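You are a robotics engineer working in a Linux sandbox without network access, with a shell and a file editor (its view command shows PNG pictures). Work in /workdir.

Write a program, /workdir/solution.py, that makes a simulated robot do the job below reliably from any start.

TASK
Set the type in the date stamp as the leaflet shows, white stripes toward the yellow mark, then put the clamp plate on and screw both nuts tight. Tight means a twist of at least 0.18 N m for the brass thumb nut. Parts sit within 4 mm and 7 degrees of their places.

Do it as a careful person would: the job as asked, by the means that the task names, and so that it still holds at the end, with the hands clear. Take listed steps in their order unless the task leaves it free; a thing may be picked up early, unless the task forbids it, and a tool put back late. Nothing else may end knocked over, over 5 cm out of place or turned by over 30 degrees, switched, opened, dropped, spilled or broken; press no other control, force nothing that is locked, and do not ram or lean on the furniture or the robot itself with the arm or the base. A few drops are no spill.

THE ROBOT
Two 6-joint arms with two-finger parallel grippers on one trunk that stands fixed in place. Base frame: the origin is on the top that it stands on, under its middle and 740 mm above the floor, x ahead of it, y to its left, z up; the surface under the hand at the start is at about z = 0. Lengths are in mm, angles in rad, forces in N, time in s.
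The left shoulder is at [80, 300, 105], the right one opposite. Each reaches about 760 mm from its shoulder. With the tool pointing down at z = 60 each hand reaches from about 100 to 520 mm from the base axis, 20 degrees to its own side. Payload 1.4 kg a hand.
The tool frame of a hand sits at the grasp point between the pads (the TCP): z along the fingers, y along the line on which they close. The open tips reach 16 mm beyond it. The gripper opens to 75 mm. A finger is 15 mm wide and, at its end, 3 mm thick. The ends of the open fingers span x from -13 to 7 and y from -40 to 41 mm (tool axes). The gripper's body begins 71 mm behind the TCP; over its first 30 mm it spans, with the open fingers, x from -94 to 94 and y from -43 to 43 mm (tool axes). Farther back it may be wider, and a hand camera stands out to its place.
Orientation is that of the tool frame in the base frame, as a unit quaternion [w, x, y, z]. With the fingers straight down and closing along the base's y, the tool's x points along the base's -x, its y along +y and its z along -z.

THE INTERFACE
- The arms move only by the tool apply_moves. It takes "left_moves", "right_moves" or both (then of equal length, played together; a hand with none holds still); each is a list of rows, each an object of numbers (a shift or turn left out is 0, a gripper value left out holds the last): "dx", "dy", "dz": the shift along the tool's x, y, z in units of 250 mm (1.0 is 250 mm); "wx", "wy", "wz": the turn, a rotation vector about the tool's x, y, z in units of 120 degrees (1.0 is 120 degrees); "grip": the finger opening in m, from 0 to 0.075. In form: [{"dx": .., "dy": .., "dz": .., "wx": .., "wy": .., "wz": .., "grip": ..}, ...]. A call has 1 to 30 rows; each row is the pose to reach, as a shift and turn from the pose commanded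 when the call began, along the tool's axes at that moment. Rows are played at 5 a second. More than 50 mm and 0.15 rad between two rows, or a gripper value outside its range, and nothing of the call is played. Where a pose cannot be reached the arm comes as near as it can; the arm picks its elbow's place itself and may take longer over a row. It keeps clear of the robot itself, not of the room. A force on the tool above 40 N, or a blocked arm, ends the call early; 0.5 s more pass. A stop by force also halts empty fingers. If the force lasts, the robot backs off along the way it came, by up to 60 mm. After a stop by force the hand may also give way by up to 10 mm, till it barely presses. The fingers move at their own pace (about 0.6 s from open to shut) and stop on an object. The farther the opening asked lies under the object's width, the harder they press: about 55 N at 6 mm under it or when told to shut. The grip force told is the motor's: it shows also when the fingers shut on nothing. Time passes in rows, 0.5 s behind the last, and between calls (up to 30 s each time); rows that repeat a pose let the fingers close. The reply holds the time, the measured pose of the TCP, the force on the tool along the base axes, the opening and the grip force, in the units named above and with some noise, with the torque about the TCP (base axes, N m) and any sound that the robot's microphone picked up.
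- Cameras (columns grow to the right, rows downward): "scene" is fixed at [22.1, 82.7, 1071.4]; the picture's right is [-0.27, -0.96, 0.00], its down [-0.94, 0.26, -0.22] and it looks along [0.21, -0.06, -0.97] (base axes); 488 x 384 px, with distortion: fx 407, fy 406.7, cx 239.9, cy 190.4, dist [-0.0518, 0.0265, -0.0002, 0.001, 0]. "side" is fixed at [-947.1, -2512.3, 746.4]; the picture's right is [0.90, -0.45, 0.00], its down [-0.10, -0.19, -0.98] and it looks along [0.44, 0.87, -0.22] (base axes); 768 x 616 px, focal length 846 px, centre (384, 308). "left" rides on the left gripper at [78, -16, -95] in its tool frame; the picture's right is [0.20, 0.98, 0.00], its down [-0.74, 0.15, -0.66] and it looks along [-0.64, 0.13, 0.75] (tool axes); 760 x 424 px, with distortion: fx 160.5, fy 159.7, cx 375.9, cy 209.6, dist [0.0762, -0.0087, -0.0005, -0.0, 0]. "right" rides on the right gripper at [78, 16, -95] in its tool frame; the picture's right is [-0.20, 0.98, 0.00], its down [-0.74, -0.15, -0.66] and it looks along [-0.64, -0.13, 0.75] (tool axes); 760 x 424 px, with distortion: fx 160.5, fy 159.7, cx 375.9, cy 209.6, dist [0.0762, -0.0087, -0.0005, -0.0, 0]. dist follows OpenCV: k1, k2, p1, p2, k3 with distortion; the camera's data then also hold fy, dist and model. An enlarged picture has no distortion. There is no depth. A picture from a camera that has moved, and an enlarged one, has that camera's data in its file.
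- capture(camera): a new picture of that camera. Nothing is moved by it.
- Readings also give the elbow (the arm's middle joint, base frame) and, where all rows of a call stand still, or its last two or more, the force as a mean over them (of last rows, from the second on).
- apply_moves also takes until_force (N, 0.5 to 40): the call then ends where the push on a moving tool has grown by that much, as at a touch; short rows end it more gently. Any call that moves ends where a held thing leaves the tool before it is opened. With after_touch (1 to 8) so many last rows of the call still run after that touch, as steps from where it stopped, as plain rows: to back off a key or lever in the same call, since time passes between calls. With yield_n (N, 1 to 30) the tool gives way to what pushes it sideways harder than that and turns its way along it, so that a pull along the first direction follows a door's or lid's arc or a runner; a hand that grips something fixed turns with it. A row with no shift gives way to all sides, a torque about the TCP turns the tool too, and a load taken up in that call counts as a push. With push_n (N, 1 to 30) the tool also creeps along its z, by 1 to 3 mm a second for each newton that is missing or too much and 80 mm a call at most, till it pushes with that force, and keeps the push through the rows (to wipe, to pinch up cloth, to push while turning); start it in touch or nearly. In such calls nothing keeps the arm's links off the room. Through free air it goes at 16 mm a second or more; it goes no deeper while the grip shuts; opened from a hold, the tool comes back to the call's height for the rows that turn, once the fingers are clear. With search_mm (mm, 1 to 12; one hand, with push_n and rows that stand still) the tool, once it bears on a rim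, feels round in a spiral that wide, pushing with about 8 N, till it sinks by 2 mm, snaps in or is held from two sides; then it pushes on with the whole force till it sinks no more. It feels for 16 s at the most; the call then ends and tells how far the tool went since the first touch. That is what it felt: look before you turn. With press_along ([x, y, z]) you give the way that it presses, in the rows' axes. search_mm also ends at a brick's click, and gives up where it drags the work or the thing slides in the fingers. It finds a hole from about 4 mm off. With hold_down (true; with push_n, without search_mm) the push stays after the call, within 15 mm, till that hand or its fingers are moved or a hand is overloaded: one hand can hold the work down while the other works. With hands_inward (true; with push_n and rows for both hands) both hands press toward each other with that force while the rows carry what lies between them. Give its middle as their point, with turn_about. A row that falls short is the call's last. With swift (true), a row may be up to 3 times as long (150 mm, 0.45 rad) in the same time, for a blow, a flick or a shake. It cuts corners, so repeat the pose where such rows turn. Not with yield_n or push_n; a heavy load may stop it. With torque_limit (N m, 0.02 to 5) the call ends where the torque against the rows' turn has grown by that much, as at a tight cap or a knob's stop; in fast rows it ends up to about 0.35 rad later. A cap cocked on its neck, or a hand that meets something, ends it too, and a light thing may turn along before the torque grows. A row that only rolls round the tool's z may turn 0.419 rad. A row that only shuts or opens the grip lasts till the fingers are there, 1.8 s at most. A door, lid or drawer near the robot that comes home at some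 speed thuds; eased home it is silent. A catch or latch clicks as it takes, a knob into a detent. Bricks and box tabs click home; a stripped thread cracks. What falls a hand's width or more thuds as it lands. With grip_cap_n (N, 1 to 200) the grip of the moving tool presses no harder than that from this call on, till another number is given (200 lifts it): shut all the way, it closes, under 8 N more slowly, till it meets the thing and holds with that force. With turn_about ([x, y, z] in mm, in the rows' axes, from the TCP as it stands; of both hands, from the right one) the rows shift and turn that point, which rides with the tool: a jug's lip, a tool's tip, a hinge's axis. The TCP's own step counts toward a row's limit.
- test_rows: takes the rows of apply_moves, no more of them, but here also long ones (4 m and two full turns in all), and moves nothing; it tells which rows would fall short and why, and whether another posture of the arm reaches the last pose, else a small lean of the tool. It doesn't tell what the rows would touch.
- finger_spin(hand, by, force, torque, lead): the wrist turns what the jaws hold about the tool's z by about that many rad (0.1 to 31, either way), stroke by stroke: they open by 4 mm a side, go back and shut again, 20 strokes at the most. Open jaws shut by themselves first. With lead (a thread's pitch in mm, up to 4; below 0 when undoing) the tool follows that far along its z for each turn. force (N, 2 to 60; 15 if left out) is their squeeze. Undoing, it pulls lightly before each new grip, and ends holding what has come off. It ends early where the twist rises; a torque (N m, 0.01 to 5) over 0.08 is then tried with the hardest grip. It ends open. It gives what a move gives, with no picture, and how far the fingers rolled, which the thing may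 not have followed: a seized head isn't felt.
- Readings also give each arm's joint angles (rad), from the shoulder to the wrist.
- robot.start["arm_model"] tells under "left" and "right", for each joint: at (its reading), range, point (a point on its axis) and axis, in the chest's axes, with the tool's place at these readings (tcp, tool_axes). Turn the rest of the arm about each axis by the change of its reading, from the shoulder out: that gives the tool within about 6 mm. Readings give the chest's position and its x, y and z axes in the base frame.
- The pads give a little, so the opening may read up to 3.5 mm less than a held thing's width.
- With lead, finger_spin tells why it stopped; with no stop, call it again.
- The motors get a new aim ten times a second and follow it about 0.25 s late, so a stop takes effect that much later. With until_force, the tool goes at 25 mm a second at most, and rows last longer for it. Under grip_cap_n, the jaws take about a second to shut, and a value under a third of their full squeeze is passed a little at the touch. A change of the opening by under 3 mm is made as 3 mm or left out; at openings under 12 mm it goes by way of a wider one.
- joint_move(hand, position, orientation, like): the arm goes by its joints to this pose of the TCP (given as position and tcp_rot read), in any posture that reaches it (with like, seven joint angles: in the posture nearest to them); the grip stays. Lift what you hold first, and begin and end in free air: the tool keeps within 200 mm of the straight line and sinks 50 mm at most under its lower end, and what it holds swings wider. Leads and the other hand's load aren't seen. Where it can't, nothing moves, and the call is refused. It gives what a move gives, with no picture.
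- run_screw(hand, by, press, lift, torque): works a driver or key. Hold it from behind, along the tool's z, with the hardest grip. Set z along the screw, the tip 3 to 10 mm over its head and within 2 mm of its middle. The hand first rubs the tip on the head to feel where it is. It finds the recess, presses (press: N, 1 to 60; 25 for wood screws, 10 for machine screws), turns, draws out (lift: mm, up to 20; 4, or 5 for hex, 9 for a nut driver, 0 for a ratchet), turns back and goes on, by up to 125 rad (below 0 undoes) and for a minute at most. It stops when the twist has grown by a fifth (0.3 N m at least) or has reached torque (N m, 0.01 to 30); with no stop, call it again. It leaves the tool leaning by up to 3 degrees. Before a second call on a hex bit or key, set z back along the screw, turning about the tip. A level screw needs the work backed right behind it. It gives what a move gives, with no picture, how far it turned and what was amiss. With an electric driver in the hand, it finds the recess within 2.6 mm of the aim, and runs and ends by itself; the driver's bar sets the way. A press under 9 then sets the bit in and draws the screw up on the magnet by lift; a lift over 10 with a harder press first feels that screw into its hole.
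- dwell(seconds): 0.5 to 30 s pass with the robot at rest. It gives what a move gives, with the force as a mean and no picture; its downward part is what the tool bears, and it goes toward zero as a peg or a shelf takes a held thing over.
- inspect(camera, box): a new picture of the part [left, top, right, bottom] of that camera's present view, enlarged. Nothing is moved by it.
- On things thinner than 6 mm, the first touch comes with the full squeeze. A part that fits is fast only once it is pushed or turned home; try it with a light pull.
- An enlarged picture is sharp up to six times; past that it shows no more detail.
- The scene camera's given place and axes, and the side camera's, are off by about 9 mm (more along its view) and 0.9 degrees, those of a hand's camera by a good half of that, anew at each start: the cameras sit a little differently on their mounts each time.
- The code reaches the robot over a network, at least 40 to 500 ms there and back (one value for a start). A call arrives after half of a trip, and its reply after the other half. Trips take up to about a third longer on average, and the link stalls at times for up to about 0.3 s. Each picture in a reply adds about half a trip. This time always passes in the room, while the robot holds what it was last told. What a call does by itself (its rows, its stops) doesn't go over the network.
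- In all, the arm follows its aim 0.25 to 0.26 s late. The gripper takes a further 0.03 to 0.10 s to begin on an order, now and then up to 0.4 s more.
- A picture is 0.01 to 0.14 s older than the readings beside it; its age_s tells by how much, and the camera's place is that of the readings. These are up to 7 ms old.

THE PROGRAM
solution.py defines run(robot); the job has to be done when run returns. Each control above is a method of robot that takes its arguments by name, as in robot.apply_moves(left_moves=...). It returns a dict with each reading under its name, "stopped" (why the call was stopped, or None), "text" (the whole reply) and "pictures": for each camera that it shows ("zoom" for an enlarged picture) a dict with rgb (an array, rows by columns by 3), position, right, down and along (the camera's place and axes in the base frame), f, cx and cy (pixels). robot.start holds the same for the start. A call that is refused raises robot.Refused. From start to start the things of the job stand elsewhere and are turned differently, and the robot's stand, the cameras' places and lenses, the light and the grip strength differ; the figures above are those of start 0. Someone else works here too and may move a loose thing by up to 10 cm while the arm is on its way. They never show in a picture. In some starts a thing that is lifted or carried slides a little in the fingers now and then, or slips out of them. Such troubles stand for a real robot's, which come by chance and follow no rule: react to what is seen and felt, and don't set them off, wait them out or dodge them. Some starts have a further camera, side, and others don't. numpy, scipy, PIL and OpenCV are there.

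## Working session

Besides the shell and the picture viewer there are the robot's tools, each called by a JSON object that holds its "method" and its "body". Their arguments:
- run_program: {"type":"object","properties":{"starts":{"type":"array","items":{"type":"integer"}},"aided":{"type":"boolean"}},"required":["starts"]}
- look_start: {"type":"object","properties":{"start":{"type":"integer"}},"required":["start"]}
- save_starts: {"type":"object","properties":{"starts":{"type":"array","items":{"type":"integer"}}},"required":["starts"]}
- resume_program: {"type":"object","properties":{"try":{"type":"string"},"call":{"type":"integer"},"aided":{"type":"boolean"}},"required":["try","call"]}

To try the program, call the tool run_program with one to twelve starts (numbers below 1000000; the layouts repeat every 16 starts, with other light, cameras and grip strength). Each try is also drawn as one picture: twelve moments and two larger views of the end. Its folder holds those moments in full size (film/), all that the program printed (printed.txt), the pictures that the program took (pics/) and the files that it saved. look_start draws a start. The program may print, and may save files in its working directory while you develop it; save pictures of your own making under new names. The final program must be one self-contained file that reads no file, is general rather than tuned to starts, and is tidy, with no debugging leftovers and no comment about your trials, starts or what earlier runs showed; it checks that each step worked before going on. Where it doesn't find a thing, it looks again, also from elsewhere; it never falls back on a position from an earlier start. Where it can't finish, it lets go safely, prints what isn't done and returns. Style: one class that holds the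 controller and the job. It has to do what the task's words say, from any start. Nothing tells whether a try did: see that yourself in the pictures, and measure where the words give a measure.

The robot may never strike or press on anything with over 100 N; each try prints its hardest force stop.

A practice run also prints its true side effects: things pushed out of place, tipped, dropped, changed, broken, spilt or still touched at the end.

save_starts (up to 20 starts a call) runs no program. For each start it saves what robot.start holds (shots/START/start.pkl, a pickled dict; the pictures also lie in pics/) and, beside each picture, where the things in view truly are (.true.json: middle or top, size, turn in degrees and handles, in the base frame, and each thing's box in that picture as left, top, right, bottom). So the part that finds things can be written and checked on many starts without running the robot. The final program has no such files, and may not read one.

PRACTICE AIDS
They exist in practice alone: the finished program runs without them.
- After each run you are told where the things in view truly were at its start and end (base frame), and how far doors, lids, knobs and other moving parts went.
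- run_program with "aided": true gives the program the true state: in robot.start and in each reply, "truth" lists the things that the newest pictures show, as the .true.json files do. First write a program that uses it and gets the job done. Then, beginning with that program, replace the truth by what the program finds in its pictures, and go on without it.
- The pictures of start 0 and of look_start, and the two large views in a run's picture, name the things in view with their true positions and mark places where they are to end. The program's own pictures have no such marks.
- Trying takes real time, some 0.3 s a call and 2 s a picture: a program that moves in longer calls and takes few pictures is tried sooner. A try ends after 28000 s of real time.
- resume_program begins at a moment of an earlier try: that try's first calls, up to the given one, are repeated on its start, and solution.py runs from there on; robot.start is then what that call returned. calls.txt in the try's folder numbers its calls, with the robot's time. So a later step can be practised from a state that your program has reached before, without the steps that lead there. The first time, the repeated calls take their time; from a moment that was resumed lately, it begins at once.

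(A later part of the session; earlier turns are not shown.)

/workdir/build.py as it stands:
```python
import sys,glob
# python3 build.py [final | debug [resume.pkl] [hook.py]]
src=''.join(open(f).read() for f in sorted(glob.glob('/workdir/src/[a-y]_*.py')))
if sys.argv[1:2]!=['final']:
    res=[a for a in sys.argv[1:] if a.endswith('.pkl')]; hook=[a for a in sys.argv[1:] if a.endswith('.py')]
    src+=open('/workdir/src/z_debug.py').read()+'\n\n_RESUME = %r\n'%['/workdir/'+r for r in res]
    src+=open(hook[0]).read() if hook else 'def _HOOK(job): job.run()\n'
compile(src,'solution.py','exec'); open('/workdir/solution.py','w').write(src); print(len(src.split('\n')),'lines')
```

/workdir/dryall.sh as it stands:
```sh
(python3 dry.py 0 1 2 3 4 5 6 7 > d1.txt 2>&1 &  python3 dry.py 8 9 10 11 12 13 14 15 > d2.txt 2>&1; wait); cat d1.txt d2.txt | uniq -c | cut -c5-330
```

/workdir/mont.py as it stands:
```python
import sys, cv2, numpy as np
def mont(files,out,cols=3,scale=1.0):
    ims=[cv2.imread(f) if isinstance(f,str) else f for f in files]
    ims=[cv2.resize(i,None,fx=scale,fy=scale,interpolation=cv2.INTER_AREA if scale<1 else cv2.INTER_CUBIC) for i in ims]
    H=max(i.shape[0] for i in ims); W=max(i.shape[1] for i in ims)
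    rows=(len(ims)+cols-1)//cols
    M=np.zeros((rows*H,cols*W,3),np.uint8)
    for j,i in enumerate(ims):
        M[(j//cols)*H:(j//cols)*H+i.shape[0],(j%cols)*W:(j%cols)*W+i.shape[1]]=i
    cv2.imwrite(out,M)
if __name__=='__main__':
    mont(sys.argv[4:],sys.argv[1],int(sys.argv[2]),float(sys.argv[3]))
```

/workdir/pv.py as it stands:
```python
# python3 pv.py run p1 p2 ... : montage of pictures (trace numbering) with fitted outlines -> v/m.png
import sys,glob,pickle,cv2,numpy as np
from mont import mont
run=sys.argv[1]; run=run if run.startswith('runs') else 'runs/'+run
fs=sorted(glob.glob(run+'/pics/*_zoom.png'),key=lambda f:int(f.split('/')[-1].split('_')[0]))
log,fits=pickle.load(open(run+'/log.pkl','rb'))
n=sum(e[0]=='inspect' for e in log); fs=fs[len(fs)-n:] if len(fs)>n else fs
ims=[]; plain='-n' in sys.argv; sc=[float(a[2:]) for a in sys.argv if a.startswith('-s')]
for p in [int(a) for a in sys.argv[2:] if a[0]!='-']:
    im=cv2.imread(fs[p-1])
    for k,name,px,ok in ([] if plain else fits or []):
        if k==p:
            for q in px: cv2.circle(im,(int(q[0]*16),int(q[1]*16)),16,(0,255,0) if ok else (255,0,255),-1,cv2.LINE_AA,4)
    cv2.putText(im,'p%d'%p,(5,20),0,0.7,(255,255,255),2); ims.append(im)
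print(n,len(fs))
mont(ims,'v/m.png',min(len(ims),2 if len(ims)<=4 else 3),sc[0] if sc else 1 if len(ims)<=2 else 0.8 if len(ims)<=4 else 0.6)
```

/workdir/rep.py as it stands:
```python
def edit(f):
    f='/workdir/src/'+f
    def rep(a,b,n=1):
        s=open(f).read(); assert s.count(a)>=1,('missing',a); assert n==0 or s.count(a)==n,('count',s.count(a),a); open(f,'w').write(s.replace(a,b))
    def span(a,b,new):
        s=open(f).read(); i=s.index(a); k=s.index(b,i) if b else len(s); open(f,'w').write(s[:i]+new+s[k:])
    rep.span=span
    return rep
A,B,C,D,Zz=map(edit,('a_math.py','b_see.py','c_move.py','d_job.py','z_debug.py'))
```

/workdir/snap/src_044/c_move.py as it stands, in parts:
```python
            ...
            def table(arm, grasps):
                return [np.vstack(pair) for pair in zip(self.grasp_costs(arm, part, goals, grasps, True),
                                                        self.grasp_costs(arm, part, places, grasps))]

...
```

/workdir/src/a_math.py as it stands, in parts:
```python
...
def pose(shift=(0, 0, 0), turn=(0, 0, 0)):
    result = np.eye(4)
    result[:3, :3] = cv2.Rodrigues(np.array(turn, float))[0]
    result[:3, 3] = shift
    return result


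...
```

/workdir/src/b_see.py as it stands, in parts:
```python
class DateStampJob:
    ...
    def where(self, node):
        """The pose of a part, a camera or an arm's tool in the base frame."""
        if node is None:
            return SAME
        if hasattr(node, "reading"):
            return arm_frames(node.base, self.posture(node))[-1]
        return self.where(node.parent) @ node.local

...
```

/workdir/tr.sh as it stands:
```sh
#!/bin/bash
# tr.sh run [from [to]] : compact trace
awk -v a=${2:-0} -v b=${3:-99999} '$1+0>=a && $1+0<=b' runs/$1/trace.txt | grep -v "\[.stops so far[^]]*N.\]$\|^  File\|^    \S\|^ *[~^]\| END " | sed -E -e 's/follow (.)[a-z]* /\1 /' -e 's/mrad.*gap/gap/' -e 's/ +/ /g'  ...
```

```bash
cd /workdir && python3 - <<'E'
from rep import *
B('''        place = self.where(self.cameras["scene"]) @ self.leaflet.seen
''','''        camera = self.where(self.cameras["scene"])
        place = camera @ self.leaflet.seen
        # The camera's pose is corrected as time goes on; the leaflet stays on the table.
        ray = (place - camera)[:3, 3]
        place = pose(camera[:3, 3] - ray * camera[2, 3] / ray[2],
                     np.arctan2(place[1, 0], place[0, 0]) * Z)
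''')
D('''        if shove is None:
            raise RuntimeError(f"no way to handle the {part.name} was found")
''','''        if shove is None:    # look at it anew, and allow less for the doubt about the leaflet
            planes, margin = self.fixtures["leaflet"]
            part.known, self.fixtures["leaflet"] = False, (planes, max(margin - 4, 0))
            raise RuntimeError(f"no way to handle the {part.name} was found")
''')
E
W=150 ./tr.sh 056_start145 | awk '$1>=375 && $1<=416' | grep -vE "fit (stud|clamp)" | head -70
```

```text
 375 p151 356.9 fit nut 1 right sup 0.93 share 0.75 surp 0.4 [-0. 0.2 0.9 0.1 -0. 0. ]
 375 p151 356.9 hold [ 0.1 -0.3 17.5 155.8 -90. 0.1]
 375 p151 356.9 plan nut 1 {'seated': np.True_, 'place': array([ 104., 0., 38., -0., -0., -135.])}
 375 p151 356.9 > start_nut right
 376 p151 358.9 r [325.3 -70.7 98.7] err [-1.3 -1.2 -1. ] gap 24.8 F [-4.7, -4.5, -2.8] M -0.07
 377 p152 358.9 holder right True [222.7 -62.1 0.5 -0.2 0.2 -4.4]
 378 p153 358.9 fit nut 1 right sup 0.93 share 0.75 surp 0.1 [ 0.1 -0.1 0.2 -0.2 -0.2 -0. ]
 378 p153 358.9 hold [ 0. -0.2 17.3 155.8 -90. -0.2]
 379 p154 358.9 look right stud True [104. -0. 0. 0. 0. 0.] facing 0
 380 p154 360.1 r [325.4 -71.1 89.6] err [-1.4 -1.3 -1.1] gap 24.8 F [0.1, 1.6, 0.2] M -0.01
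 381 p155 360.1 look right stud True [104. -0. 0. 0. 0. 0.] facing 0
 382 p155 362.0 r [326.9 -70.6 67.5] err [-0. -0.8 -1. ] gap 24.8 F [0.1, 0.5, 1.6] M 0.04
 385 p155 364.2 settle right [-0.1 -0.2 -0.8] [ 0.1 -0. 0.2] lag [-2. 8. -0. -6. 4. 6.]
 386 p155 365.4 r [327.9 -69.2 63.8] err [1. 0.7 3.3] gap 24.8 F [0.7, 0.6, 6.2] M 0.03
 386 p155 365.4 miss nut 1 [ 0.99 0.77 8.27 0.09 -0.11 0.07]
 387 p155 368.9 r [328.4 -69.5 64.1] err [1.5 0.4 3.6] gap 24.8 F [0.8, 2.5, 1.6] M -0.06
 387 p155 368.9 miss nut 1 [ 1.62 0.56 8.62 0.28 -0.47 -0.07]
 388 p155 369.9 r [328.2 -69.9 66.6] err [-0.4 -0.4 -0.6] gap 24.8 F [-3.7, -2.1, -0.8] M -0.03
 392 p155 372.9 settle right [ 1.1 0.1 -0.3] [0.2 0.3 0.1] lag [-1. 11. -7. 12. -5. -6.]
 393 p155 376.8 r [327.8 -68.6 64.4] err [1. 1.3 3.8] gap 24.8 F [3.4, 2.2, 2.1] M 0.02
 393 p155 376.8 miss nut 1 [ 1.08 1.5 8.85 0.5 -0.61 0.18]
 394 p155 377.8 r [327.7 -68.3 66.4] err [-0.3 0.1 -1. ] gap 24.8 F [-2.7, -5.1, -2.9] M -0.01
 398 p155 380.9 settle right [-1.3 0.8 1.6] [-0.2 -0.1 -0.3] lag [ 3. 12. 9. 8. 6. -2.]
 400 p155 387.2 r [330. -68.4 64.2] err [3.2 1.5 3.7] gap 24.8 F [2.2, 4.4, 2.9] M -0.08
 400 p155 387.2 miss nut 1 [ 3.3 1.72 8.73 0.02 -0.79 0.04]
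 401 p155 388.2 r [330.2 -67.4 68.5] err [-0. 1.1 1.2] gap 24.8 F [-2.1, -1.6, -1.1] M 0.0
 405 p155 391.2 settle right [-0.3 -1.1 -1.1] [0.1 0.1 0.1] lag [ 3. -10. 16. -6. 10. -11.]
 407 p155 397.1 r [331.4 -72.2 61.9] err [ 4.5 -2.3 1.4] gap 24.6 F [0.3, -1.1, -1.0] M 0.06
 407 p155 397.1 miss nut 1 [ 5.06 -2.04 6.37 -0.15 -1.23 -0.08]
 408 p155 400.7 r [332.1 -75.6 60.5] err [ 1.2 -3.3 0.4] gap 24.8 F [1.7, -0.4, 0.9] M 0.08
 409 p155 403.9 r [322.2 -76.9 60.9] err [-8.7 -5. 1. ] gap 24.8 F [6.3, 4.1, 2.1] M 0.07
 409 p155 403.9 TURN False 27 twist 0.07 [0.1, 0.08, 0.07] z 17.3
 410 p155 404.7 r [320.8 -77.8 61.4] err [-1.3 -0.9 -5.5] gap 24.8 F [-1.9, -1.1, -4.5] M 0.02
 411 p155 405.4 r [321.2 -77. 60.7] err [-0.9 -0.1 -0.1] gap 24.8 F [-7.1, -4.1, -1.3] M 0.01
 412 p155 406.4 grip right 38 37.8
 413 p155 407.7 r [324.2 -75.5 99.8] err [ 2.4 1.2 -0.8] gap 37.8 F [-0.9, -0.3, -2.7] M 0.08
 414 p156 407.7 holder right True [222.9 -62.2 0.5 -0.2 0.2 -4.4]
 415 p157 407.7 fit nut 1 right sup 0.33 share 1.00 surp 2.8 [ 1.4 0.9 0.1 -0. -0.1 0.1]
 415 p157 407.7 look right nut 1 False [104. 0. 43.5 -0. 0. 45. ] facing 0
 415 p157 407.7 > tighten nut 1
```

```bash
cd /workdir && W=150 ./tr.sh 056_start145 | grep -E "fit stud" | head -30; python3 pv.py 056_start145 153 154 155 157 176 177 -s0.55
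```

```text
 379 p154 358.9 fit stud right sup 1.00 share 0.65 surp 0.4 [ 0.3 0.4 0.7 0. -0.1 0. ]
 379 p154 358.9 fit stud right sup 1.00 share 0.66 surp 3.6 [-2.2 0.4 0.8 0. -0.1 0.1]
 379 p154 358.9 fit stud right sup 1.00 share 0.63 surp 2.5 [-1.2 -1.7 0.3 -0.1 -0. -0.1]
 379 p154 358.9 fit stud right sup 1.00 share 0.63 surp 2.0 [ 1.3 -1.7 0.2 -0. -0.1 -0.1]
 379 p154 358.9 fit stud right sup 1.00 share 0.63 surp 3.3 [ 2.7 0.5 0.5 0.1 -0.1 -0. ]
 379 p154 358.9 fit stud right sup 1.00 share 0.76 surp 3.9 [ 1.7 2.6 1. 0.1 -0.2 0.1]
 379 p154 358.9 fit stud right sup 1.00 share 1.00 surp 3.6 [-0.7 2.5 1.1 0.1 -0.1 0.2]
 381 p155 360.1 fit stud right sup 1.00 share 0.53 surp 1.3 [ 1.8 -0.8 0.7 0.1 -0.1 -0.3]
 381 p155 360.1 fit stud right sup 1.00 share 0.51 surp 1.2 [-0.9 -0.9 0.4 -0.1 0.1 0. ]
 381 p155 360.1 fit stud right sup 1.00 share 0.49 surp 2.5 [-0.1 -3. -0.2 -0.2 0.1 -0.3]
 381 p155 360.1 fit stud right sup 1.00 share 0.47 surp 5.3 [ 2.6 -2.9 0.1 -0. -0. -0.5]
 381 p155 360.1 fit stud right None
 381 p155 360.1 fit stud right sup 0.95 share 0.88 surp 4.0 [ 3.5 1.4 1.3 0.3 -0.3 -0.2]
 381 p155 360.1 fit stud right sup 0.95 share 0.88 surp 0.6 [ 0.8 1.3 1.1 0.1 -0.2 0. ]
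 453 p177 439.3 fit stud right sup 1.00 share 0.63 surp 0.2 [ 0.4 0.1 0.4 0. -0.1 -0. ]
 453 p177 439.3 fit stud right sup 1.00 share 0.65 surp 3.4 [-2. 0. 0.6 -0. -0.1 0. ]
 453 p177 439.3 fit stud right sup 1.00 share 0.63 surp 3.1 [-1. -2.1 0.1 -0.1 -0. -0.1]
 453 p177 439.3 fit stud right sup 1.00 share 0.61 surp 3.2 [ 1.4 -2. -0. -0. -0. -0.1]
 453 p177 439.3 fit stud right sup 1.00 share 0.63 surp 4.4 [ 2.8 0.1 0.2 0. -0.1 -0. ]
 453 p177 439.3 fit stud right sup 1.00 share 0.65 surp 4.2 [ 1.8 2.2 0.6 0.1 -0.1 0.1]
 453 p177 439.3 fit stud right sup 1.00 share 0.65 surp 3.4 [-0.6 2.2 0.8 0.1 -0.1 0.1]
 455 p178 440.6 fit stud right sup 1.00 share 0.59 surp 0.6 [ 0.9 -0.1 0.5 0. -0.1 -0.1]
 455 p178 440.6 fit stud right sup 1.00 share 0.82 surp 4.3 [-1.7 -0.3 0.7 -0.1 0.1 0.1]
 455 p178 440.6 fit stud right sup 1.00 share 0.55 surp 1.8 [-1. -2.3 -0.4 -0.3 0.2 -0.1]
 455 p178 440.6 fit stud right sup 1.00 share 0.54 surp 7.5 [ 1.3 -2. -0.9 -0.2 0. -0.2]
 455 p178 440.6 fit stud right sup 1.00 share 0.57 surp 10.1 [ 3.2 0.2 0. 0.2 -0.2 -0.2]
 455 p178 440.6 fit stud right sup 1.00 share 0.94 surp 3.3 [ 2.6 2.1 1.2 0.3 -0.3 -0. ]
 455 p178 440.6 fit stud right sup 1.00 share 0.94 surp 3.1 [ 0.2 1.9 1.6 0.2 -0.2 0.1]
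 566 p198 665.5 fit stud left sup 1.00 share 0.44 surp 0.2 [-0.5 -0.2 0. 0. 0. -0. ]
 566 p198 665.5 fit stud left sup 1.00 share 0.43 surp 4.6 [-2.8 0.2 -0.4 0.1 0. -0.1]
213 213
```

View /workdir/v/m.png

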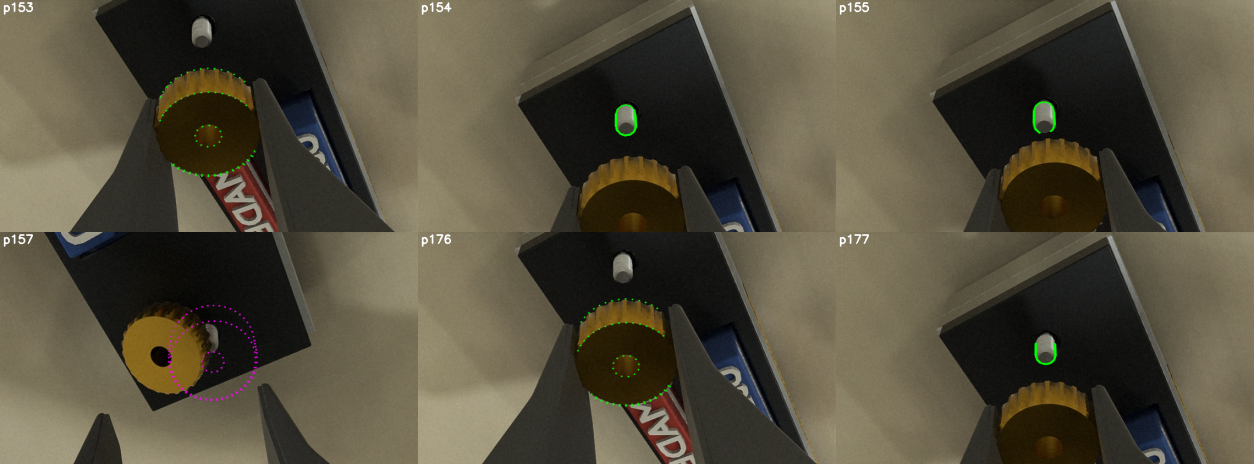

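```bash
cd /workdir && awk 'length>100 {print FILENAME": "FNR": "length}' src/[a-d]*.py; python3 build.py && bash dryall.sh | grep -vE "both nuts" | cut -c1-30 | tr '\n' ';'; diff <(cut -d' ' -f1,7- d1.old) <(cut -d' ' -f1,7- d1.txt) | head -5; diff <(cut -d' ' -f1,7- d2.old) <(cut -d' ' -f1,7- d2.txt); cp -r src snap/src_057
```

```text
2325 lines
  1 0 sim 395 cpu 27 17 redday;  1 1 sim 367 cpu 19 16 redday;  1 2 sim 356 cpu 20 16 redday;  1 3 sim 456 cpu 49 21 redday;  1 Trouble: there is no room ;  1 4 sim 377 cpu 24 17 redday;  1 5 sim 421 cpu 33 18 redday;  1 6 sim 388 cpu 18 16 redday;  1 7 sim 456 cpu 51 21 redday;  1 8 sim 436 cpu 31 19 redday;  1 9 sim 399 cpu 23 18 redday;  1 10 sim 347 cpu 17 16 redda;  1 11 sim 405 cpu 25 18 redda;  1 12 sim 362 cpu 21 15 redda;  1 13 sim 383 cpu 19 16 redda;  1 14 sim 422 cpu 36 18 redda;  1 15 sim 367 cpu 15 16 redda;17c17
< 7 redday:r0 redmon:l24 redyea:l24 redwor:r42 redwor:r0 blueda:l11 bluemo:r12 bluemo:r11 blueye:l42 blueye:r11 bluewo:r0 clampp:r0 PUSH:l60 [-39. -93.   0.] PUSH:r55 [-14. -70.   0.] nut1:r42 nut1:r0 r27/0 l35/0 nut2:r24 r18/23 r18/24
---
> 7 redday:r0 redmon:l24 redyea:l24 redwor:r42 redwor:r0 blueda:l11 bluemo:r12 bluemo:r11 blueye:l42 blueye:r11 bluewo:r0 clampp:r0 PUSH:l60 [-39. -93.   0.] PUSH:r55 [-14. -70.   0.] nut1:r42 nut1:r0 r27/0 l35/0 nut2:r24 r18/24 r18/24
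```

{"method": "run_program", "body": {"starts": [155,156,157,158,159,160,161,162,163,164,167,171]}}

```text
start 155: the program ran to its end; ended at 1065 s after 639 calls; force stops 0; side effects: none; picture: runs/057_start155/film.png
truly, at the start (base frame, mm): type holder middle [319.0, 165.0, 24.0], turned -91.0 degrees; red word block middle [299.0, 436.0, 17.0], turned -69.0 degrees; red day block middle [564.0, -104.0, 17.0], turned 165.0 degrees; red month block middle [350.0, 510.0, 17.0], turned 149.0 degrees; red year block middle [486.0, -47.0, 17.0], turned -132.0 degrees; blue word block middle [207.0, -209.0, 17.0], turned -113.0 degrees; blue day block middle [414.0, 340.0, 17.0], turned 74.0 degrees; blue month block middle [407.0, 8.0, 17.0], turned -143.0 degrees; blue year block middle [183.0, 207.0, 17.0], turned -14.0 degrees; clamp plate middle [417.0, 180.0, 4.0], turned 83.0 degrees; brass thumb nut middle [230.0, 123.0, 7.0], turned 42.0 degrees; brass thumb nut middle [493.0, 212.0, 7.0], turned 117.0 degrees; date stamp leaflet middle [629.0, 150.0, 133.0], turned -90.0 degrees
truly, at the end (base frame, mm): type holder middle [320.0, 165.0, 24.0], turned -91.0 degrees; red word block middle [334.0, 124.0, 37.0], turned -91.0 degrees; red day block middle [335.0, 157.0, 37.0], turned -91.0 degrees; red month block middle [335.0, 180.0, 37.0], turned -91.0 degrees; red year block middle [335.0, 212.0, 37.0], turned -91.0 degrees; blue word block middle [305.0, 125.0, 37.0], turned -90.0 degrees; blue day block middle [305.0, 157.0, 37.0], turned -90.0 degrees; blue month block middle [305.0, 181.0, 37.0], turned -90.0 degrees; blue year block middle [306.0, 213.0, 37.0], turned -90.0 degrees; clamp plate middle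 [319.0, 166.0, 34.0], turned 89.0 degrees; brass thumb nut middle [319.0, 61.0, 45.0], turned -175.0 degrees; brass thumb nut middle [321.0, 269.0, 45.0], turned -48.0 degrees; date stamp leaflet middle [629.0, 150.0, 133.0], turned -90.0 degrees
Trouble: the red word block isn't where it was.
Trouble: the clamp plate isn't where it was.
The type is set and both nuts are tight.
sim 1064 s, wall 1510 s, 639 calls

start 156: the program ran to its end; ended at 1117 s after 614 calls; force stops 0; side effects: none; picture: runs/057_start156/film.png
truly, at the start (base frame, mm): type holder middle [116.0, -144.0, 24.0], turned 172.0 degrees; red word block middle [150.0, -6.0, 17.0], turned 123.0 degrees; red day block middle [168.0, -221.0, 17.0], turned 119.0 degrees; red month block middle [135.0, 120.0, 17.0], turned 163.0 degrees; red year block middle [235.0, -321.0, 17.0], turned -62.0 degrees; blue word block middle [345.0, -209.0, 17.0], turned -148.0 degrees; blue day block middle [316.0, 261.0, 17.0], turned -150.0 degrees; blue month block middle [203.0, 108.0, 17.0], turned 71.0 degrees; blue year block middle [228.0, 457.0, 17.0], turned -54.0 degrees; clamp plate middle [281.0, 87.0, 4.0], turned 82.0 degrees; brass thumb nut middle [390.0, 326.0, 7.0], turned -111.0 degrees; brass thumb nut middle [284.0, -128.0, 7.0], turned 15.0 degrees; date stamp leaflet middle [529.0, 50.0, 133.0], turned -90.0 degrees
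truly, at the end (base frame, mm): type holder middle [116.0, -144.0, 24.0], turned 172.0 degrees; red word block middle [74.0, -153.0, 37.0], turned 172.0 degrees; red day block middle [106.0, -158.0, 37.0], turned 172.0 degrees; red month block middle [129.0, -161.0, 37.0], turned 172.0 degrees; red year block middle [161.0, -166.0, 37.0], turned 172.0 degrees; blue word block middle [77.0, -124.0, 37.0], turned 172.0 degrees; blue day block middle [109.0, -128.0, 37.0], turned 172.0 degrees; blue month block middle [133.0, -131.0, 37.0], turned 172.0 degrees; blue year block middle [164.0, -136.0, 37.0], turned 172.0 degrees; clamp plate middle [117.0, -144.0, 34.0], turned -8.0 degrees; brass thumb nut middle [13.0, -130.0, 45.0], turned 96.0 degrees; brass thumb nut middle [219.0, -159.0, 45.0], turned -151.0 degrees; date stamp leaflet middle [529.0, 50.0, 133.0], turned -90.0 degrees
The type is set and both nuts are tight.
sim 1117 s, wall 1630 s, 614 calls

start 157: the program ran to its end; ended at 972 s after 561 calls; force stops 0; side effects: none; picture: runs/057_start157/film.png
truly, at the start (base frame, mm): type holder middle [258.0, 166.0, 24.0], turned -135.0 degrees; red word block middle [451.0, 472.0, 17.0], turned -43.0 degrees; red day block middle [448.0, 143.0, 17.0], turned 43.0 degrees; red month block middle [198.0, 364.0, 17.0], turned -168.0 degrees; red year block middle [141.0, 59.0, 17.0], turned 164.0 degrees; blue word block middle [162.0, -107.0, 17.0], turned 89.0 degrees; blue day block middle [348.0, 366.0, 17.0], turned 101.0 degrees; blue month block middle [287.0, -17.0, 17.0], turned -113.0 degrees; blue year block middle [392.0, 292.0, 17.0], turned 133.0 degrees; clamp plate middle [301.0, 94.0, 4.0], turned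 -133.0 degrees; brass thumb nut middle [430.0, 196.0, 7.0], turned -24.0 degrees; brass thumb nut middle [36.0, 88.0, 7.0], turned 59.0 degrees; date stamp leaflet middle [480.0, -56.0, 133.0], turned -135.0 degrees
truly, at the end (base frame, mm): type holder middle [258.0, 166.0, 24.0], turned -135.0 degrees; red word block middle [239.0, 127.0, 37.0], turned -135.0 degrees; red day block middle [263.0, 150.0, 37.0], turned -135.0 degrees; red month block middle [279.0, 167.0, 37.0], turned -135.0 degrees; red year block middle [302.0, 189.0, 37.0], turned 45.0 degrees; blue word block middle [218.0, 148.0, 37.0], turned -135.0 degrees; blue day block middle [242.0, 171.0, 37.0], turned -135.0 degrees; blue month block middle [258.0, 188.0, 37.0], turned -135.0 degrees; blue year block middle [281.0, 211.0, 37.0], turned -135.0 degrees; clamp plate middle [257.0, 166.0, 34.0], turned 45.0 degrees; brass thumb nut middle [331.0, 240.0, 45.0], turned -41.0 degrees; brass thumb nut middle [184.0, 93.0, 45.0], turned 94.0 degrees; date stamp leaflet middle [480.0, -56.0, 133.0], turned -135.0 degrees
Trouble: the red day block isn't where it was.
The type is set and both nuts are tight.
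sim 972 s, wall 1397 s, 561 calls

start 158: the program ran to its end; ended at 1047 s after 629 calls; force stops 0; side effects: none; picture: runs/057_start158/film.png
truly, at the start (base frame, mm): type holder middle [329.0, 166.0, 24.0], turned -135.0 degrees; red word block middle [474.0, 499.0, 17.0], turned -97.0 degrees; red day block middle [169.0, 245.0, 17.0], turned -35.0 degrees; red month block middle [438.0, 341.0, 17.0], turned -10.0 degrees; red year block middle [115.0, 121.0, 17.0], turned 54.0 degrees; blue word block middle [239.0, -74.0, 17.0], turned -125.0 degrees; blue day block middle [655.0, 198.0, 17.0], turned 113.0 degrees; blue month block middle [264.0, -224.0, 17.0], turned -110.0 degrees; blue year block middle [270.0, 394.0, 17.0], turned -39.0 degrees; clamp plate middle [372.0, 88.0, 4.0], turned -137.0 degrees; brass thumb nut middle [604.0, 442.0, 7.0], turned -95.0 degrees; brass thumb nut middle [313.0, 274.0, 7.0], turned 135.0 degrees; date stamp leaflet middle [486.0, -55.0, 133.0], turned -127.0 degrees
truly, at the end (base frame, mm): type holder middle [331.0, 165.0, 24.0], turned -136.0 degrees; red word block middle [312.0, 126.0, 37.0], turned -137.0 degrees; red day block middle [335.0, 149.0, 37.0], turned -136.0 degrees; red month block middle [352.0, 165.0, 37.0], turned -136.0 degrees; red year block middle [375.0, 187.0, 37.0], turned -136.0 degrees; blue word block middle [291.0, 148.0, 37.0], turned -136.0 degrees; blue day block middle [315.0, 171.0, 37.0], turned -136.0 degrees; blue month block middle [332.0, 187.0, 37.0], turned -136.0 degrees; blue year block middle [355.0, 209.0, 37.0], turned -136.0 degrees; clamp plate middle [331.0, 167.0, 34.0], turned -136.0 degrees; brass thumb nut middle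 [406.0, 237.0, 45.0], turned -150.0 degrees; brass thumb nut middle [256.0, 94.0, 45.0], turned 147.0 degrees; date stamp leaflet middle [486.0, -55.0, 133.0], turned -127.0 degrees
Trouble: the blue day block has been moved.
The type is set and both nuts are tight.
sim 1047 s, wall 1598 s, 629 calls

start 159: the program ran to its end; ended at 933 s after 545 calls; force stops 0; side effects: none; picture: runs/057_start159/film.png
truly, at the start (base frame, mm): type holder middle [294.0, 296.0, 24.0], turned -65.0 degrees; red word block middle [483.0, 168.0, 17.0], turned 37.0 degrees; red day block middle [111.0, -100.0, 17.0], turned -27.0 degrees; red month block middle [414.0, 351.0, 17.0], turned 51.0 degrees; red year block middle [89.0, 140.0, 17.0], turned 142.0 degrees; blue word block middle [268.0, 83.0, 17.0], turned 135.0 degrees; blue day block middle [460.0, 314.0, 17.0], turned -85.0 degrees; blue month block middle [217.0, 222.0, 17.0], turned 76.0 degrees; blue year block middle [676.0, 283.0, 17.0], turned 94.0 degrees; clamp plate middle [329.0, 24.0, 4.0], turned -127.0 degrees; brass thumb nut middle [508.0, 235.0, 7.0], turned -58.0 degrees; brass thumb nut middle [201.0, 55.0, 7.0], turned -67.0 degrees; date stamp leaflet middle [481.0, -57.0, 133.0], turned -136.0 degrees
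truly, at the end (base frame, mm): type holder middle [294.0, 297.0, 24.0], turned -65.0 degrees; red word block middle [325.0, 266.0, 37.0], turned -65.0 degrees; red day block middle [311.0, 296.0, 37.0], turned -65.0 degrees; red month block middle [301.0, 317.0, 37.0], turned -65.0 degrees; red year block middle [288.0, 346.0, 37.0], turned -65.0 degrees; blue word block middle [298.0, 254.0, 37.0], turned -65.0 degrees; blue day block middle [284.0, 283.0, 37.0], turned -65.0 degrees; blue month block middle [274.0, 305.0, 37.0], turned -65.0 degrees; blue year block middle [261.0, 334.0, 37.0], turned -65.0 degrees; clamp plate middle [295.0, 297.0, 34.0], turned 115.0 degrees; brass thumb nut middle [338.0, 202.0, 45.0], turned 132.0 degrees; brass thumb nut middle [251.0, 391.0, 45.0], turned -162.0 degrees; date stamp leaflet middle [481.0, -57.0, 133.0], turned -136.0 degrees
The type is set and both nuts are tight.
sim 933 s, wall 1337 s, 545 calls

start 160: the program ran to its end; ended at 903 s after 586 calls; force stops 0; side effects: none; picture: runs/057_start160/film.png
truly, at the start (base frame, mm): type holder middle [228.0, -118.0, 24.0], turned 6.0 degrees; red word block middle [346.0, 195.0, 17.0], turned -168.0 degrees; red day block middle [154.0, -296.0, 17.0], turned -116.0 degrees; red month block middle [467.0, 222.0, 17.0], turned -11.0 degrees; red year block middle [442.0, -394.0, 17.0], turned 132.0 degrees; blue word block middle [388.0, -358.0, 17.0], turned 81.0 degrees; blue day block middle [137.0, -32.0, 17.0], turned 34.0 degrees; blue month block middle [208.0, -363.0, 17.0], turned -119.0 degrees; blue year block middle [339.0, 28.0, 17.0], turned -135.0 degrees; clamp plate middle [427.0, -133.0, 4.0], turned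 -85.0 degrees; brass thumb nut middle [239.0, -22.0, 7.0], turned 37.0 degrees; brass thumb nut middle [299.0, -377.0, 7.0], turned 62.0 degrees; date stamp leaflet middle [603.0, -245.0, 133.0], turned -89.0 degrees
truly, at the end (base frame, mm): type holder middle [228.0, -119.0, 24.0], turned 6.0 degrees; red word block middle [268.0, -100.0, 37.0], turned 6.0 degrees; red day block middle [235.0, -103.0, 37.0], turned 6.0 degrees; red month block middle [212.0, -105.0, 37.0], turned 6.0 degrees; red year block middle [180.0, -108.0, 37.0], turned 6.0 degrees; blue word block middle [270.0, -130.0, 37.0], turned 6.0 degrees; blue day block middle [238.0, -132.0, 37.0], turned 6.0 degrees; blue month block middle [214.0, -135.0, 37.0], turned 6.0 degrees; blue year block middle [183.0, -138.0, 37.0], turned 6.0 degrees; clamp plate middle [230.0, -118.0, 34.0], turned -174.0 degrees; brass thumb nut middle [125.0, -129.0, 45.0], turned 52.0 degrees; brass thumb nut middle [332.0, -108.0, 45.0], turned 64.0 degrees; date stamp leaflet middle [603.0, -245.0, 133.0], turned -89.0 degrees
Trouble: the blue word block isn't where it was.
The type is set and both nuts are tight.
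sim 903 s, wall 1317 s, 586 calls

start 161: the program ran to its end; ended at 993 s after 558 calls; force stops 0; side effects: none; picture: runs/057_start161/film.png
truly, at the start (base frame, mm): type holder middle [214.0, -59.0, 24.0], turned -4.0 degrees; red word block middle [299.0, -159.0, 17.0], turned -122.0 degrees; red day block middle [301.0, -211.0, 17.0], turned -173.0 degrees; red month block middle [359.0, 27.0, 17.0], turned -131.0 degrees; red year block middle [393.0, -255.0, 17.0], turned -23.0 degrees; blue word block middle [424.0, -343.0, 17.0], turned -167.0 degrees; blue day block middle [206.0, 204.0, 17.0], turned -26.0 degrees; blue month block middle [306.0, -273.0, 17.0], turned -3.0 degrees; blue year block middle [152.0, 58.0, 17.0], turned -90.0 degrees; clamp plate middle [452.0, 30.0, 4.0], turned -103.0 degrees; brass thumb nut middle [351.0, 209.0, 7.0], turned 105.0 degrees; brass thumb nut middle [352.0, -181.0, 7.0], turned -179.0 degrees; date stamp leaflet middle [629.0, -50.0, 133.0], turned -90.0 degrees
truly, at the end (base frame, mm): type holder middle [213.0, -65.0, 24.0], turned -1.0 degrees; red word block middle [255.0, -51.0, 37.0], turned -1.0 degrees; red day block middle [222.0, -50.0, 37.0], turned -2.0 degrees; red month block middle [198.0, -49.0, 37.0], turned -1.0 degrees; red year block middle [166.0, -48.0, 37.0], turned -2.0 degrees; blue word block middle [253.0, -80.0, 37.0], turned -2.0 degrees; blue day block middle [221.0, -79.0, 37.0], turned -2.0 degrees; blue month block middle [197.0, -79.0, 37.0], turned -1.0 degrees; blue year block middle [165.0, -78.0, 37.0], turned -1.0 degrees; clamp plate middle [214.0, -64.0, 34.0], turned 179.0 degrees; brass thumb nut middle [109.0, -62.0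, 45.0], turned 35.0 degrees; brass thumb nut middle [317.0, -67.0, 45.0], turned -168.0 degrees; date stamp leaflet middle [629.0, -50.0, 133.0], turned -90.0 degrees
The type is set and both nuts are tight.
sim 992 s, wall 1414 s, 558 calls

start 162: the program ran to its end; ended at 792 s after 564 calls; force stops 0; side effects: none; picture: runs/057_start162/film.png
truly, at the start (base frame, mm): type holder middle [317.0, 164.0, 24.0], turned -137.0 degrees; red word block middle [428.0, 401.0, 17.0], turned -67.0 degrees; red day block middle [276.0, -31.0, 17.0], turned 98.0 degrees; red month block middle [245.0, 226.0, 17.0], turned 117.0 degrees; red year block middle [78.0, -110.0, 17.0], turned 161.0 degrees; blue word block middle [157.0, 34.0, 17.0], turned -109.0 degrees; blue day block middle [675.0, 311.0, 17.0], turned -40.0 degrees; blue month block middle [242.0, -106.0, 17.0], turned -16.0 degrees; blue year block middle [549.0, 342.0, 17.0], turned -140.0 degrees; clamp plate middle [405.0, 80.0, 4.0], turned 65.0 degrees; brass thumb nut middle [482.0, 258.0, 7.0], turned 69.0 degrees; brass thumb nut middle [86.0, -37.0, 7.0], turned 28.0 degrees; date stamp leaflet middle [528.0, -63.0, 133.0], turned -133.0 degrees
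truly, at the end (base frame, mm): type holder middle [317.0, 164.0, 24.0], turned -138.0 degrees; red word block middle [296.0, 125.0, 37.0], turned -138.0 degrees; red day block middle [321.0, 147.0, 37.0], turned -138.0 degrees; red month block middle [338.0, 163.0, 37.0], turned -138.0 degrees; red year block middle [361.0, 185.0, 37.0], turned -138.0 degrees; blue word block middle [277.0, 148.0, 37.0], turned -138.0 degrees; blue day block middle [301.0, 170.0, 37.0], turned -138.0 degrees; blue month block middle [318.0, 186.0, 37.0], turned -138.0 degrees; blue year block middle [342.0, 207.0, 37.0], turned -138.0 degrees; clamp plate middle [317.0, 164.0, 34.0], turned 42.0 degrees; brass thumb nut middle [240.0, 94.0, 45.0], turned -150.0 degrees; brass thumb nut middle [394.0, 234.0, 45.0], turned 96.0 degrees; date stamp leaflet middle [528.0, -63.0, 133.0], turned -133.0 degrees
Trouble: the red word block isn't where it was.
The type is set and both nuts are tight.
sim 792 s, wall 1266 s, 564 calls

start 163: the program ran to its end; ended at 972 s after 671 calls; force stops 0; side effects: none; picture: runs/057_start163/film.png
truly, at the start (base frame, mm): type holder middle [297.0, 127.0, 24.0], turned 99.0 degrees; red word block middle [583.0, -64.0, 17.0], turned -137.0 degrees; red day block middle [127.0, 75.0, 17.0], turned -154.0 degrees; red month block middle [505.0, -55.0, 17.0], turned -148.0 degrees; red year block middle [486.0, -5.0, 17.0], turned 143.0 degrees; blue word block middle [468.0, 103.0, 17.0], turned 99.0 degrees; blue day block middle [331.0, -36.0, 17.0], turned 157.0 degrees; blue month block middle [33.0, 81.0, 17.0], turned 108.0 degrees; blue year block middle [676.0, 32.0, 17.0], turned 144.0 degrees;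 clamp plate middle [345.0, -118.0, 4.0], turned 175.0 degrees; brass thumb nut middle [524.0, -174.0, 7.0], turned -98.0 degrees; brass thumb nut middle [-7.0, -152.0, 7.0], turned -97.0 degrees; date stamp leaflet middle [374.0, -349.0, 133.0], turned -179.0 degrees
truly, at the end (base frame, mm): type holder middle [297.0, 126.0, 24.0], turned 99.0 degrees; red word block middle [276.0, 164.0, 37.0], turned 99.0 degrees; red day block middle [281.0, 132.0, 37.0], turned 99.0 degrees; red month block middle [285.0, 109.0, 37.0], turned 99.0 degrees; red year block middle [290.0, 77.0, 37.0], turned 99.0 degrees; blue word block middle [305.0, 169.0, 37.0], turned 99.0 degrees; blue day block middle [310.0, 137.0, 37.0], turned 99.0 degrees; blue month block middle [314.0, 113.0, 37.0], turned 99.0 degrees; blue year block middle [320.0, 82.0, 37.0], turned 99.0 degrees; clamp plate middle [297.0, 126.0, 34.0], turned 99.0 degrees; brass thumb nut middle [314.0, 24.0, 45.0], turned 126.0 degrees; brass thumb nut middle [281.0, 229.0, 45.0], turned -37.0 degrees; date stamp leaflet middle [374.0, -349.0, 133.0], turned -179.0 degrees
Trouble: there is no room to take the nut 2.
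The type is set and both nuts are tight.
sim 972 s, wall 1496 s, 671 calls

start 164: the program ran to its end; ended at 877 s after 605 calls; force stops 0; side effects: none; picture: runs/057_start164/film.png
truly, at the start (base frame, mm): type holder middle [300.0, 200.0, 24.0], turned -141.0 degrees; red word block middle [495.0, 552.0, 17.0], turned 70.0 degrees; red day block middle [80.0, 54.0, 17.0], turned -46.0 degrees; red month block middle [543.0, 298.0, 17.0], turned -178.0 degrees; red year block middle [213.0, -67.0, 17.0], turned 87.0 degrees; blue word block middle [263.0, -110.0, 17.0], turned 85.0 degrees; blue day block middle [484.0, 333.0, 17.0], turned -57.0 degrees; blue month block middle [69.0, -141.0, 17.0], turned 86.0 degrees; blue year block middle [474.0, 488.0, 17.0], turned 127.0 degrees; clamp plate middle [412.0, 177.0, 4.0], turned -139.0 degrees; brass thumb nut middle [420.0, 434.0, 7.0], turned 153.0 degrees; brass thumb nut middle [239.0, 300.0, 7.0], turned 22.0 degrees; date stamp leaflet middle [546.0, 69.0, 133.0], turned -134.0 degrees
truly, at the end (base frame, mm): type holder middle [300.0, 200.0, 24.0], turned -141.0 degrees; red word block middle [278.0, 163.0, 37.0], turned -141.0 degrees; red day block middle [303.0, 183.0, 37.0], turned -141.0 degrees; red month block middle [322.0, 198.0, 37.0], turned -141.0 degrees; red year block middle [346.0, 219.0, 37.0], turned -141.0 degrees; blue word block middle [259.0, 187.0, 37.0], turned -141.0 degrees; blue day block middle [285.0, 207.0, 37.0], turned -141.0 degrees; blue month block middle [303.0, 222.0, 37.0], turned -141.0 degrees; blue year block middle [328.0, 242.0, 37.0], turned -141.0 degrees; clamp plate middle [300.0, 201.0, 34.0], turned 39.0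 degrees; brass thumb nut middle [219.0, 135.0, 45.0], turned 77.0 degrees; brass thumb nut middle [381.0, 265.0, 45.0], turned 101.0 degrees; date stamp leaflet middle [546.0, 69.0, 133.0], turned -134.0 degrees
Trouble: the blue day block isn't where it was.
Trouble: the left arm stopped short.
The type is set and both nuts are tight.
sim 877 s, wall 1298 s, 605 calls

start 167: the program ran to its end; ended at 1268 s after 778 calls; force stops 0; side effects: none; picture: runs/057_start167/film.png
truly, at the start (base frame, mm): type holder middle [383.0, -32.0, 24.0], turned -178.0 degrees; red word block middle [651.0, -168.0, 17.0], turned 151.0 degrees; red day block middle [194.0, -153.0, 17.0], turned -83.0 degrees; red month block middle [497.0, 130.0, 17.0], turned 163.0 degrees; red year block middle [91.0, 24.0, 17.0], turned 91.0 degrees; blue word block middle [304.0, -192.0, 17.0], turned -168.0 degrees; blue day block middle [317.0, 137.0, 17.0], turned 40.0 degrees; blue month block middle [-11.0, -107.0, 17.0], turned -124.0 degrees; blue year block middle [634.0, 89.0, 17.0], turned -45.0 degrees; clamp plate middle [414.0, -128.0, 4.0], turned -179.0 degrees; brass thumb nut middle [722.0, -10.0, 7.0], turned -40.0 degrees; brass thumb nut middle [206.0, -30.0, 7.0], turned 167.0 degrees; date stamp leaflet middle [382.0, -342.0, 133.0], turned -177.0 degrees
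truly, at the end (base frame, mm): type holder middle [384.0, -31.0, 24.0], turned -178.0 degrees; red word block middle [342.0, -48.0, 37.0], turned -177.0 degrees; red day block middle [375.0, -46.0, 37.0], turned -178.0 degrees; red month block middle [398.0, -45.0, 37.0], turned -178.0 degrees; red year block middle [431.0, -44.0, 37.0], turned -177.0 degrees; blue word block middle [342.0, -18.0, 37.0], turned -178.0 degrees; blue day block middle [375.0, -16.0, 37.0], turned -178.0 degrees; blue month block middle [398.0, -15.0, 37.0], turned -178.0 degrees; blue year block middle [430.0, -14.0, 37.0], turned -177.0 degrees; clamp plate middle [383.0, -31.0, 34.0], turned -178.0 degrees; brass thumb nut middle [280.0, -35.0, 45.0], turned 155.0 degrees; brass thumb nut middle [487.0, -27.0, 45.0], turned 110.0 degrees; date stamp leaflet middle [382.0, -342.0, 133.0], turned -177.0 degrees
Trouble: the blue year block doesn't go into its slot.
The type is set and both nuts are tight.
sim 1268 s, wall 1908 s, 778 calls

start 171: the program ran to its end; ended at 852 s after 598 calls; force stops 0; side effects: none; picture: runs/057_start171/film.png
truly, at the start (base frame, mm): type holder middle [319.0, 165.0, 24.0], turned -91.0 degrees; red word block middle [299.0, 436.0, 17.0], turned -69.0 degrees; red day block middle [564.0, -104.0, 17.0], turned 165.0 degrees; red month block middle [350.0, 510.0, 17.0], turned 149.0 degrees; red year block middle [486.0, -47.0, 17.0], turned -132.0 degrees; blue word block middle [207.0, -209.0, 17.0], turned -113.0 degrees; blue day block middle [414.0, 340.0, 17.0], turned 74.0 degrees; blue month block middle [407.0, 8.0, 17.0], turned -143.0 degrees; blue year block middle [183.0, 207.0, 17.0], turned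 -14.0 degrees; clamp plate middle [417.0, 180.0, 4.0], turned 83.0 degrees; brass thumb nut middle [230.0, 123.0, 7.0], turned 42.0 degrees; brass thumb nut middle [493.0, 212.0, 7.0], turned 117.0 degrees; date stamp leaflet middle [629.0, 150.0, 133.0], turned -90.0 degrees
truly, at the end (base frame, mm): type holder middle [318.0, 165.0, 24.0], turned -91.0 degrees; red word block middle [333.0, 124.0, 37.0], turned -91.0 degrees; red day block middle [333.0, 156.0, 37.0], turned -91.0 degrees; red month block middle [334.0, 180.0, 37.0], turned -91.0 degrees; red year block middle [334.0, 212.0, 37.0], turned -91.0 degrees; blue word block middle [303.0, 124.0, 37.0], turned -91.0 degrees; blue day block middle [303.0, 157.0, 37.0], turned -91.0 degrees; blue month block middle [303.0, 180.0, 37.0], turned -91.0 degrees; blue year block middle [304.0, 212.0, 37.0], turned -91.0 degrees; clamp plate middle [317.0, 164.0, 34.0], turned -91.0 degrees; brass thumb nut middle [317.0, 61.0, 45.0], turned -159.0 degrees; brass thumb nut middle [320.0, 269.0, 45.0], turned -47.0 degrees; date stamp leaflet middle [629.0, 150.0, 133.0], turned -90.0 degrees
Trouble: the blue word block isn't where it was.
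The type is set and both nuts are tight.
sim 852 s, wall 1387 s, 598 calls
```

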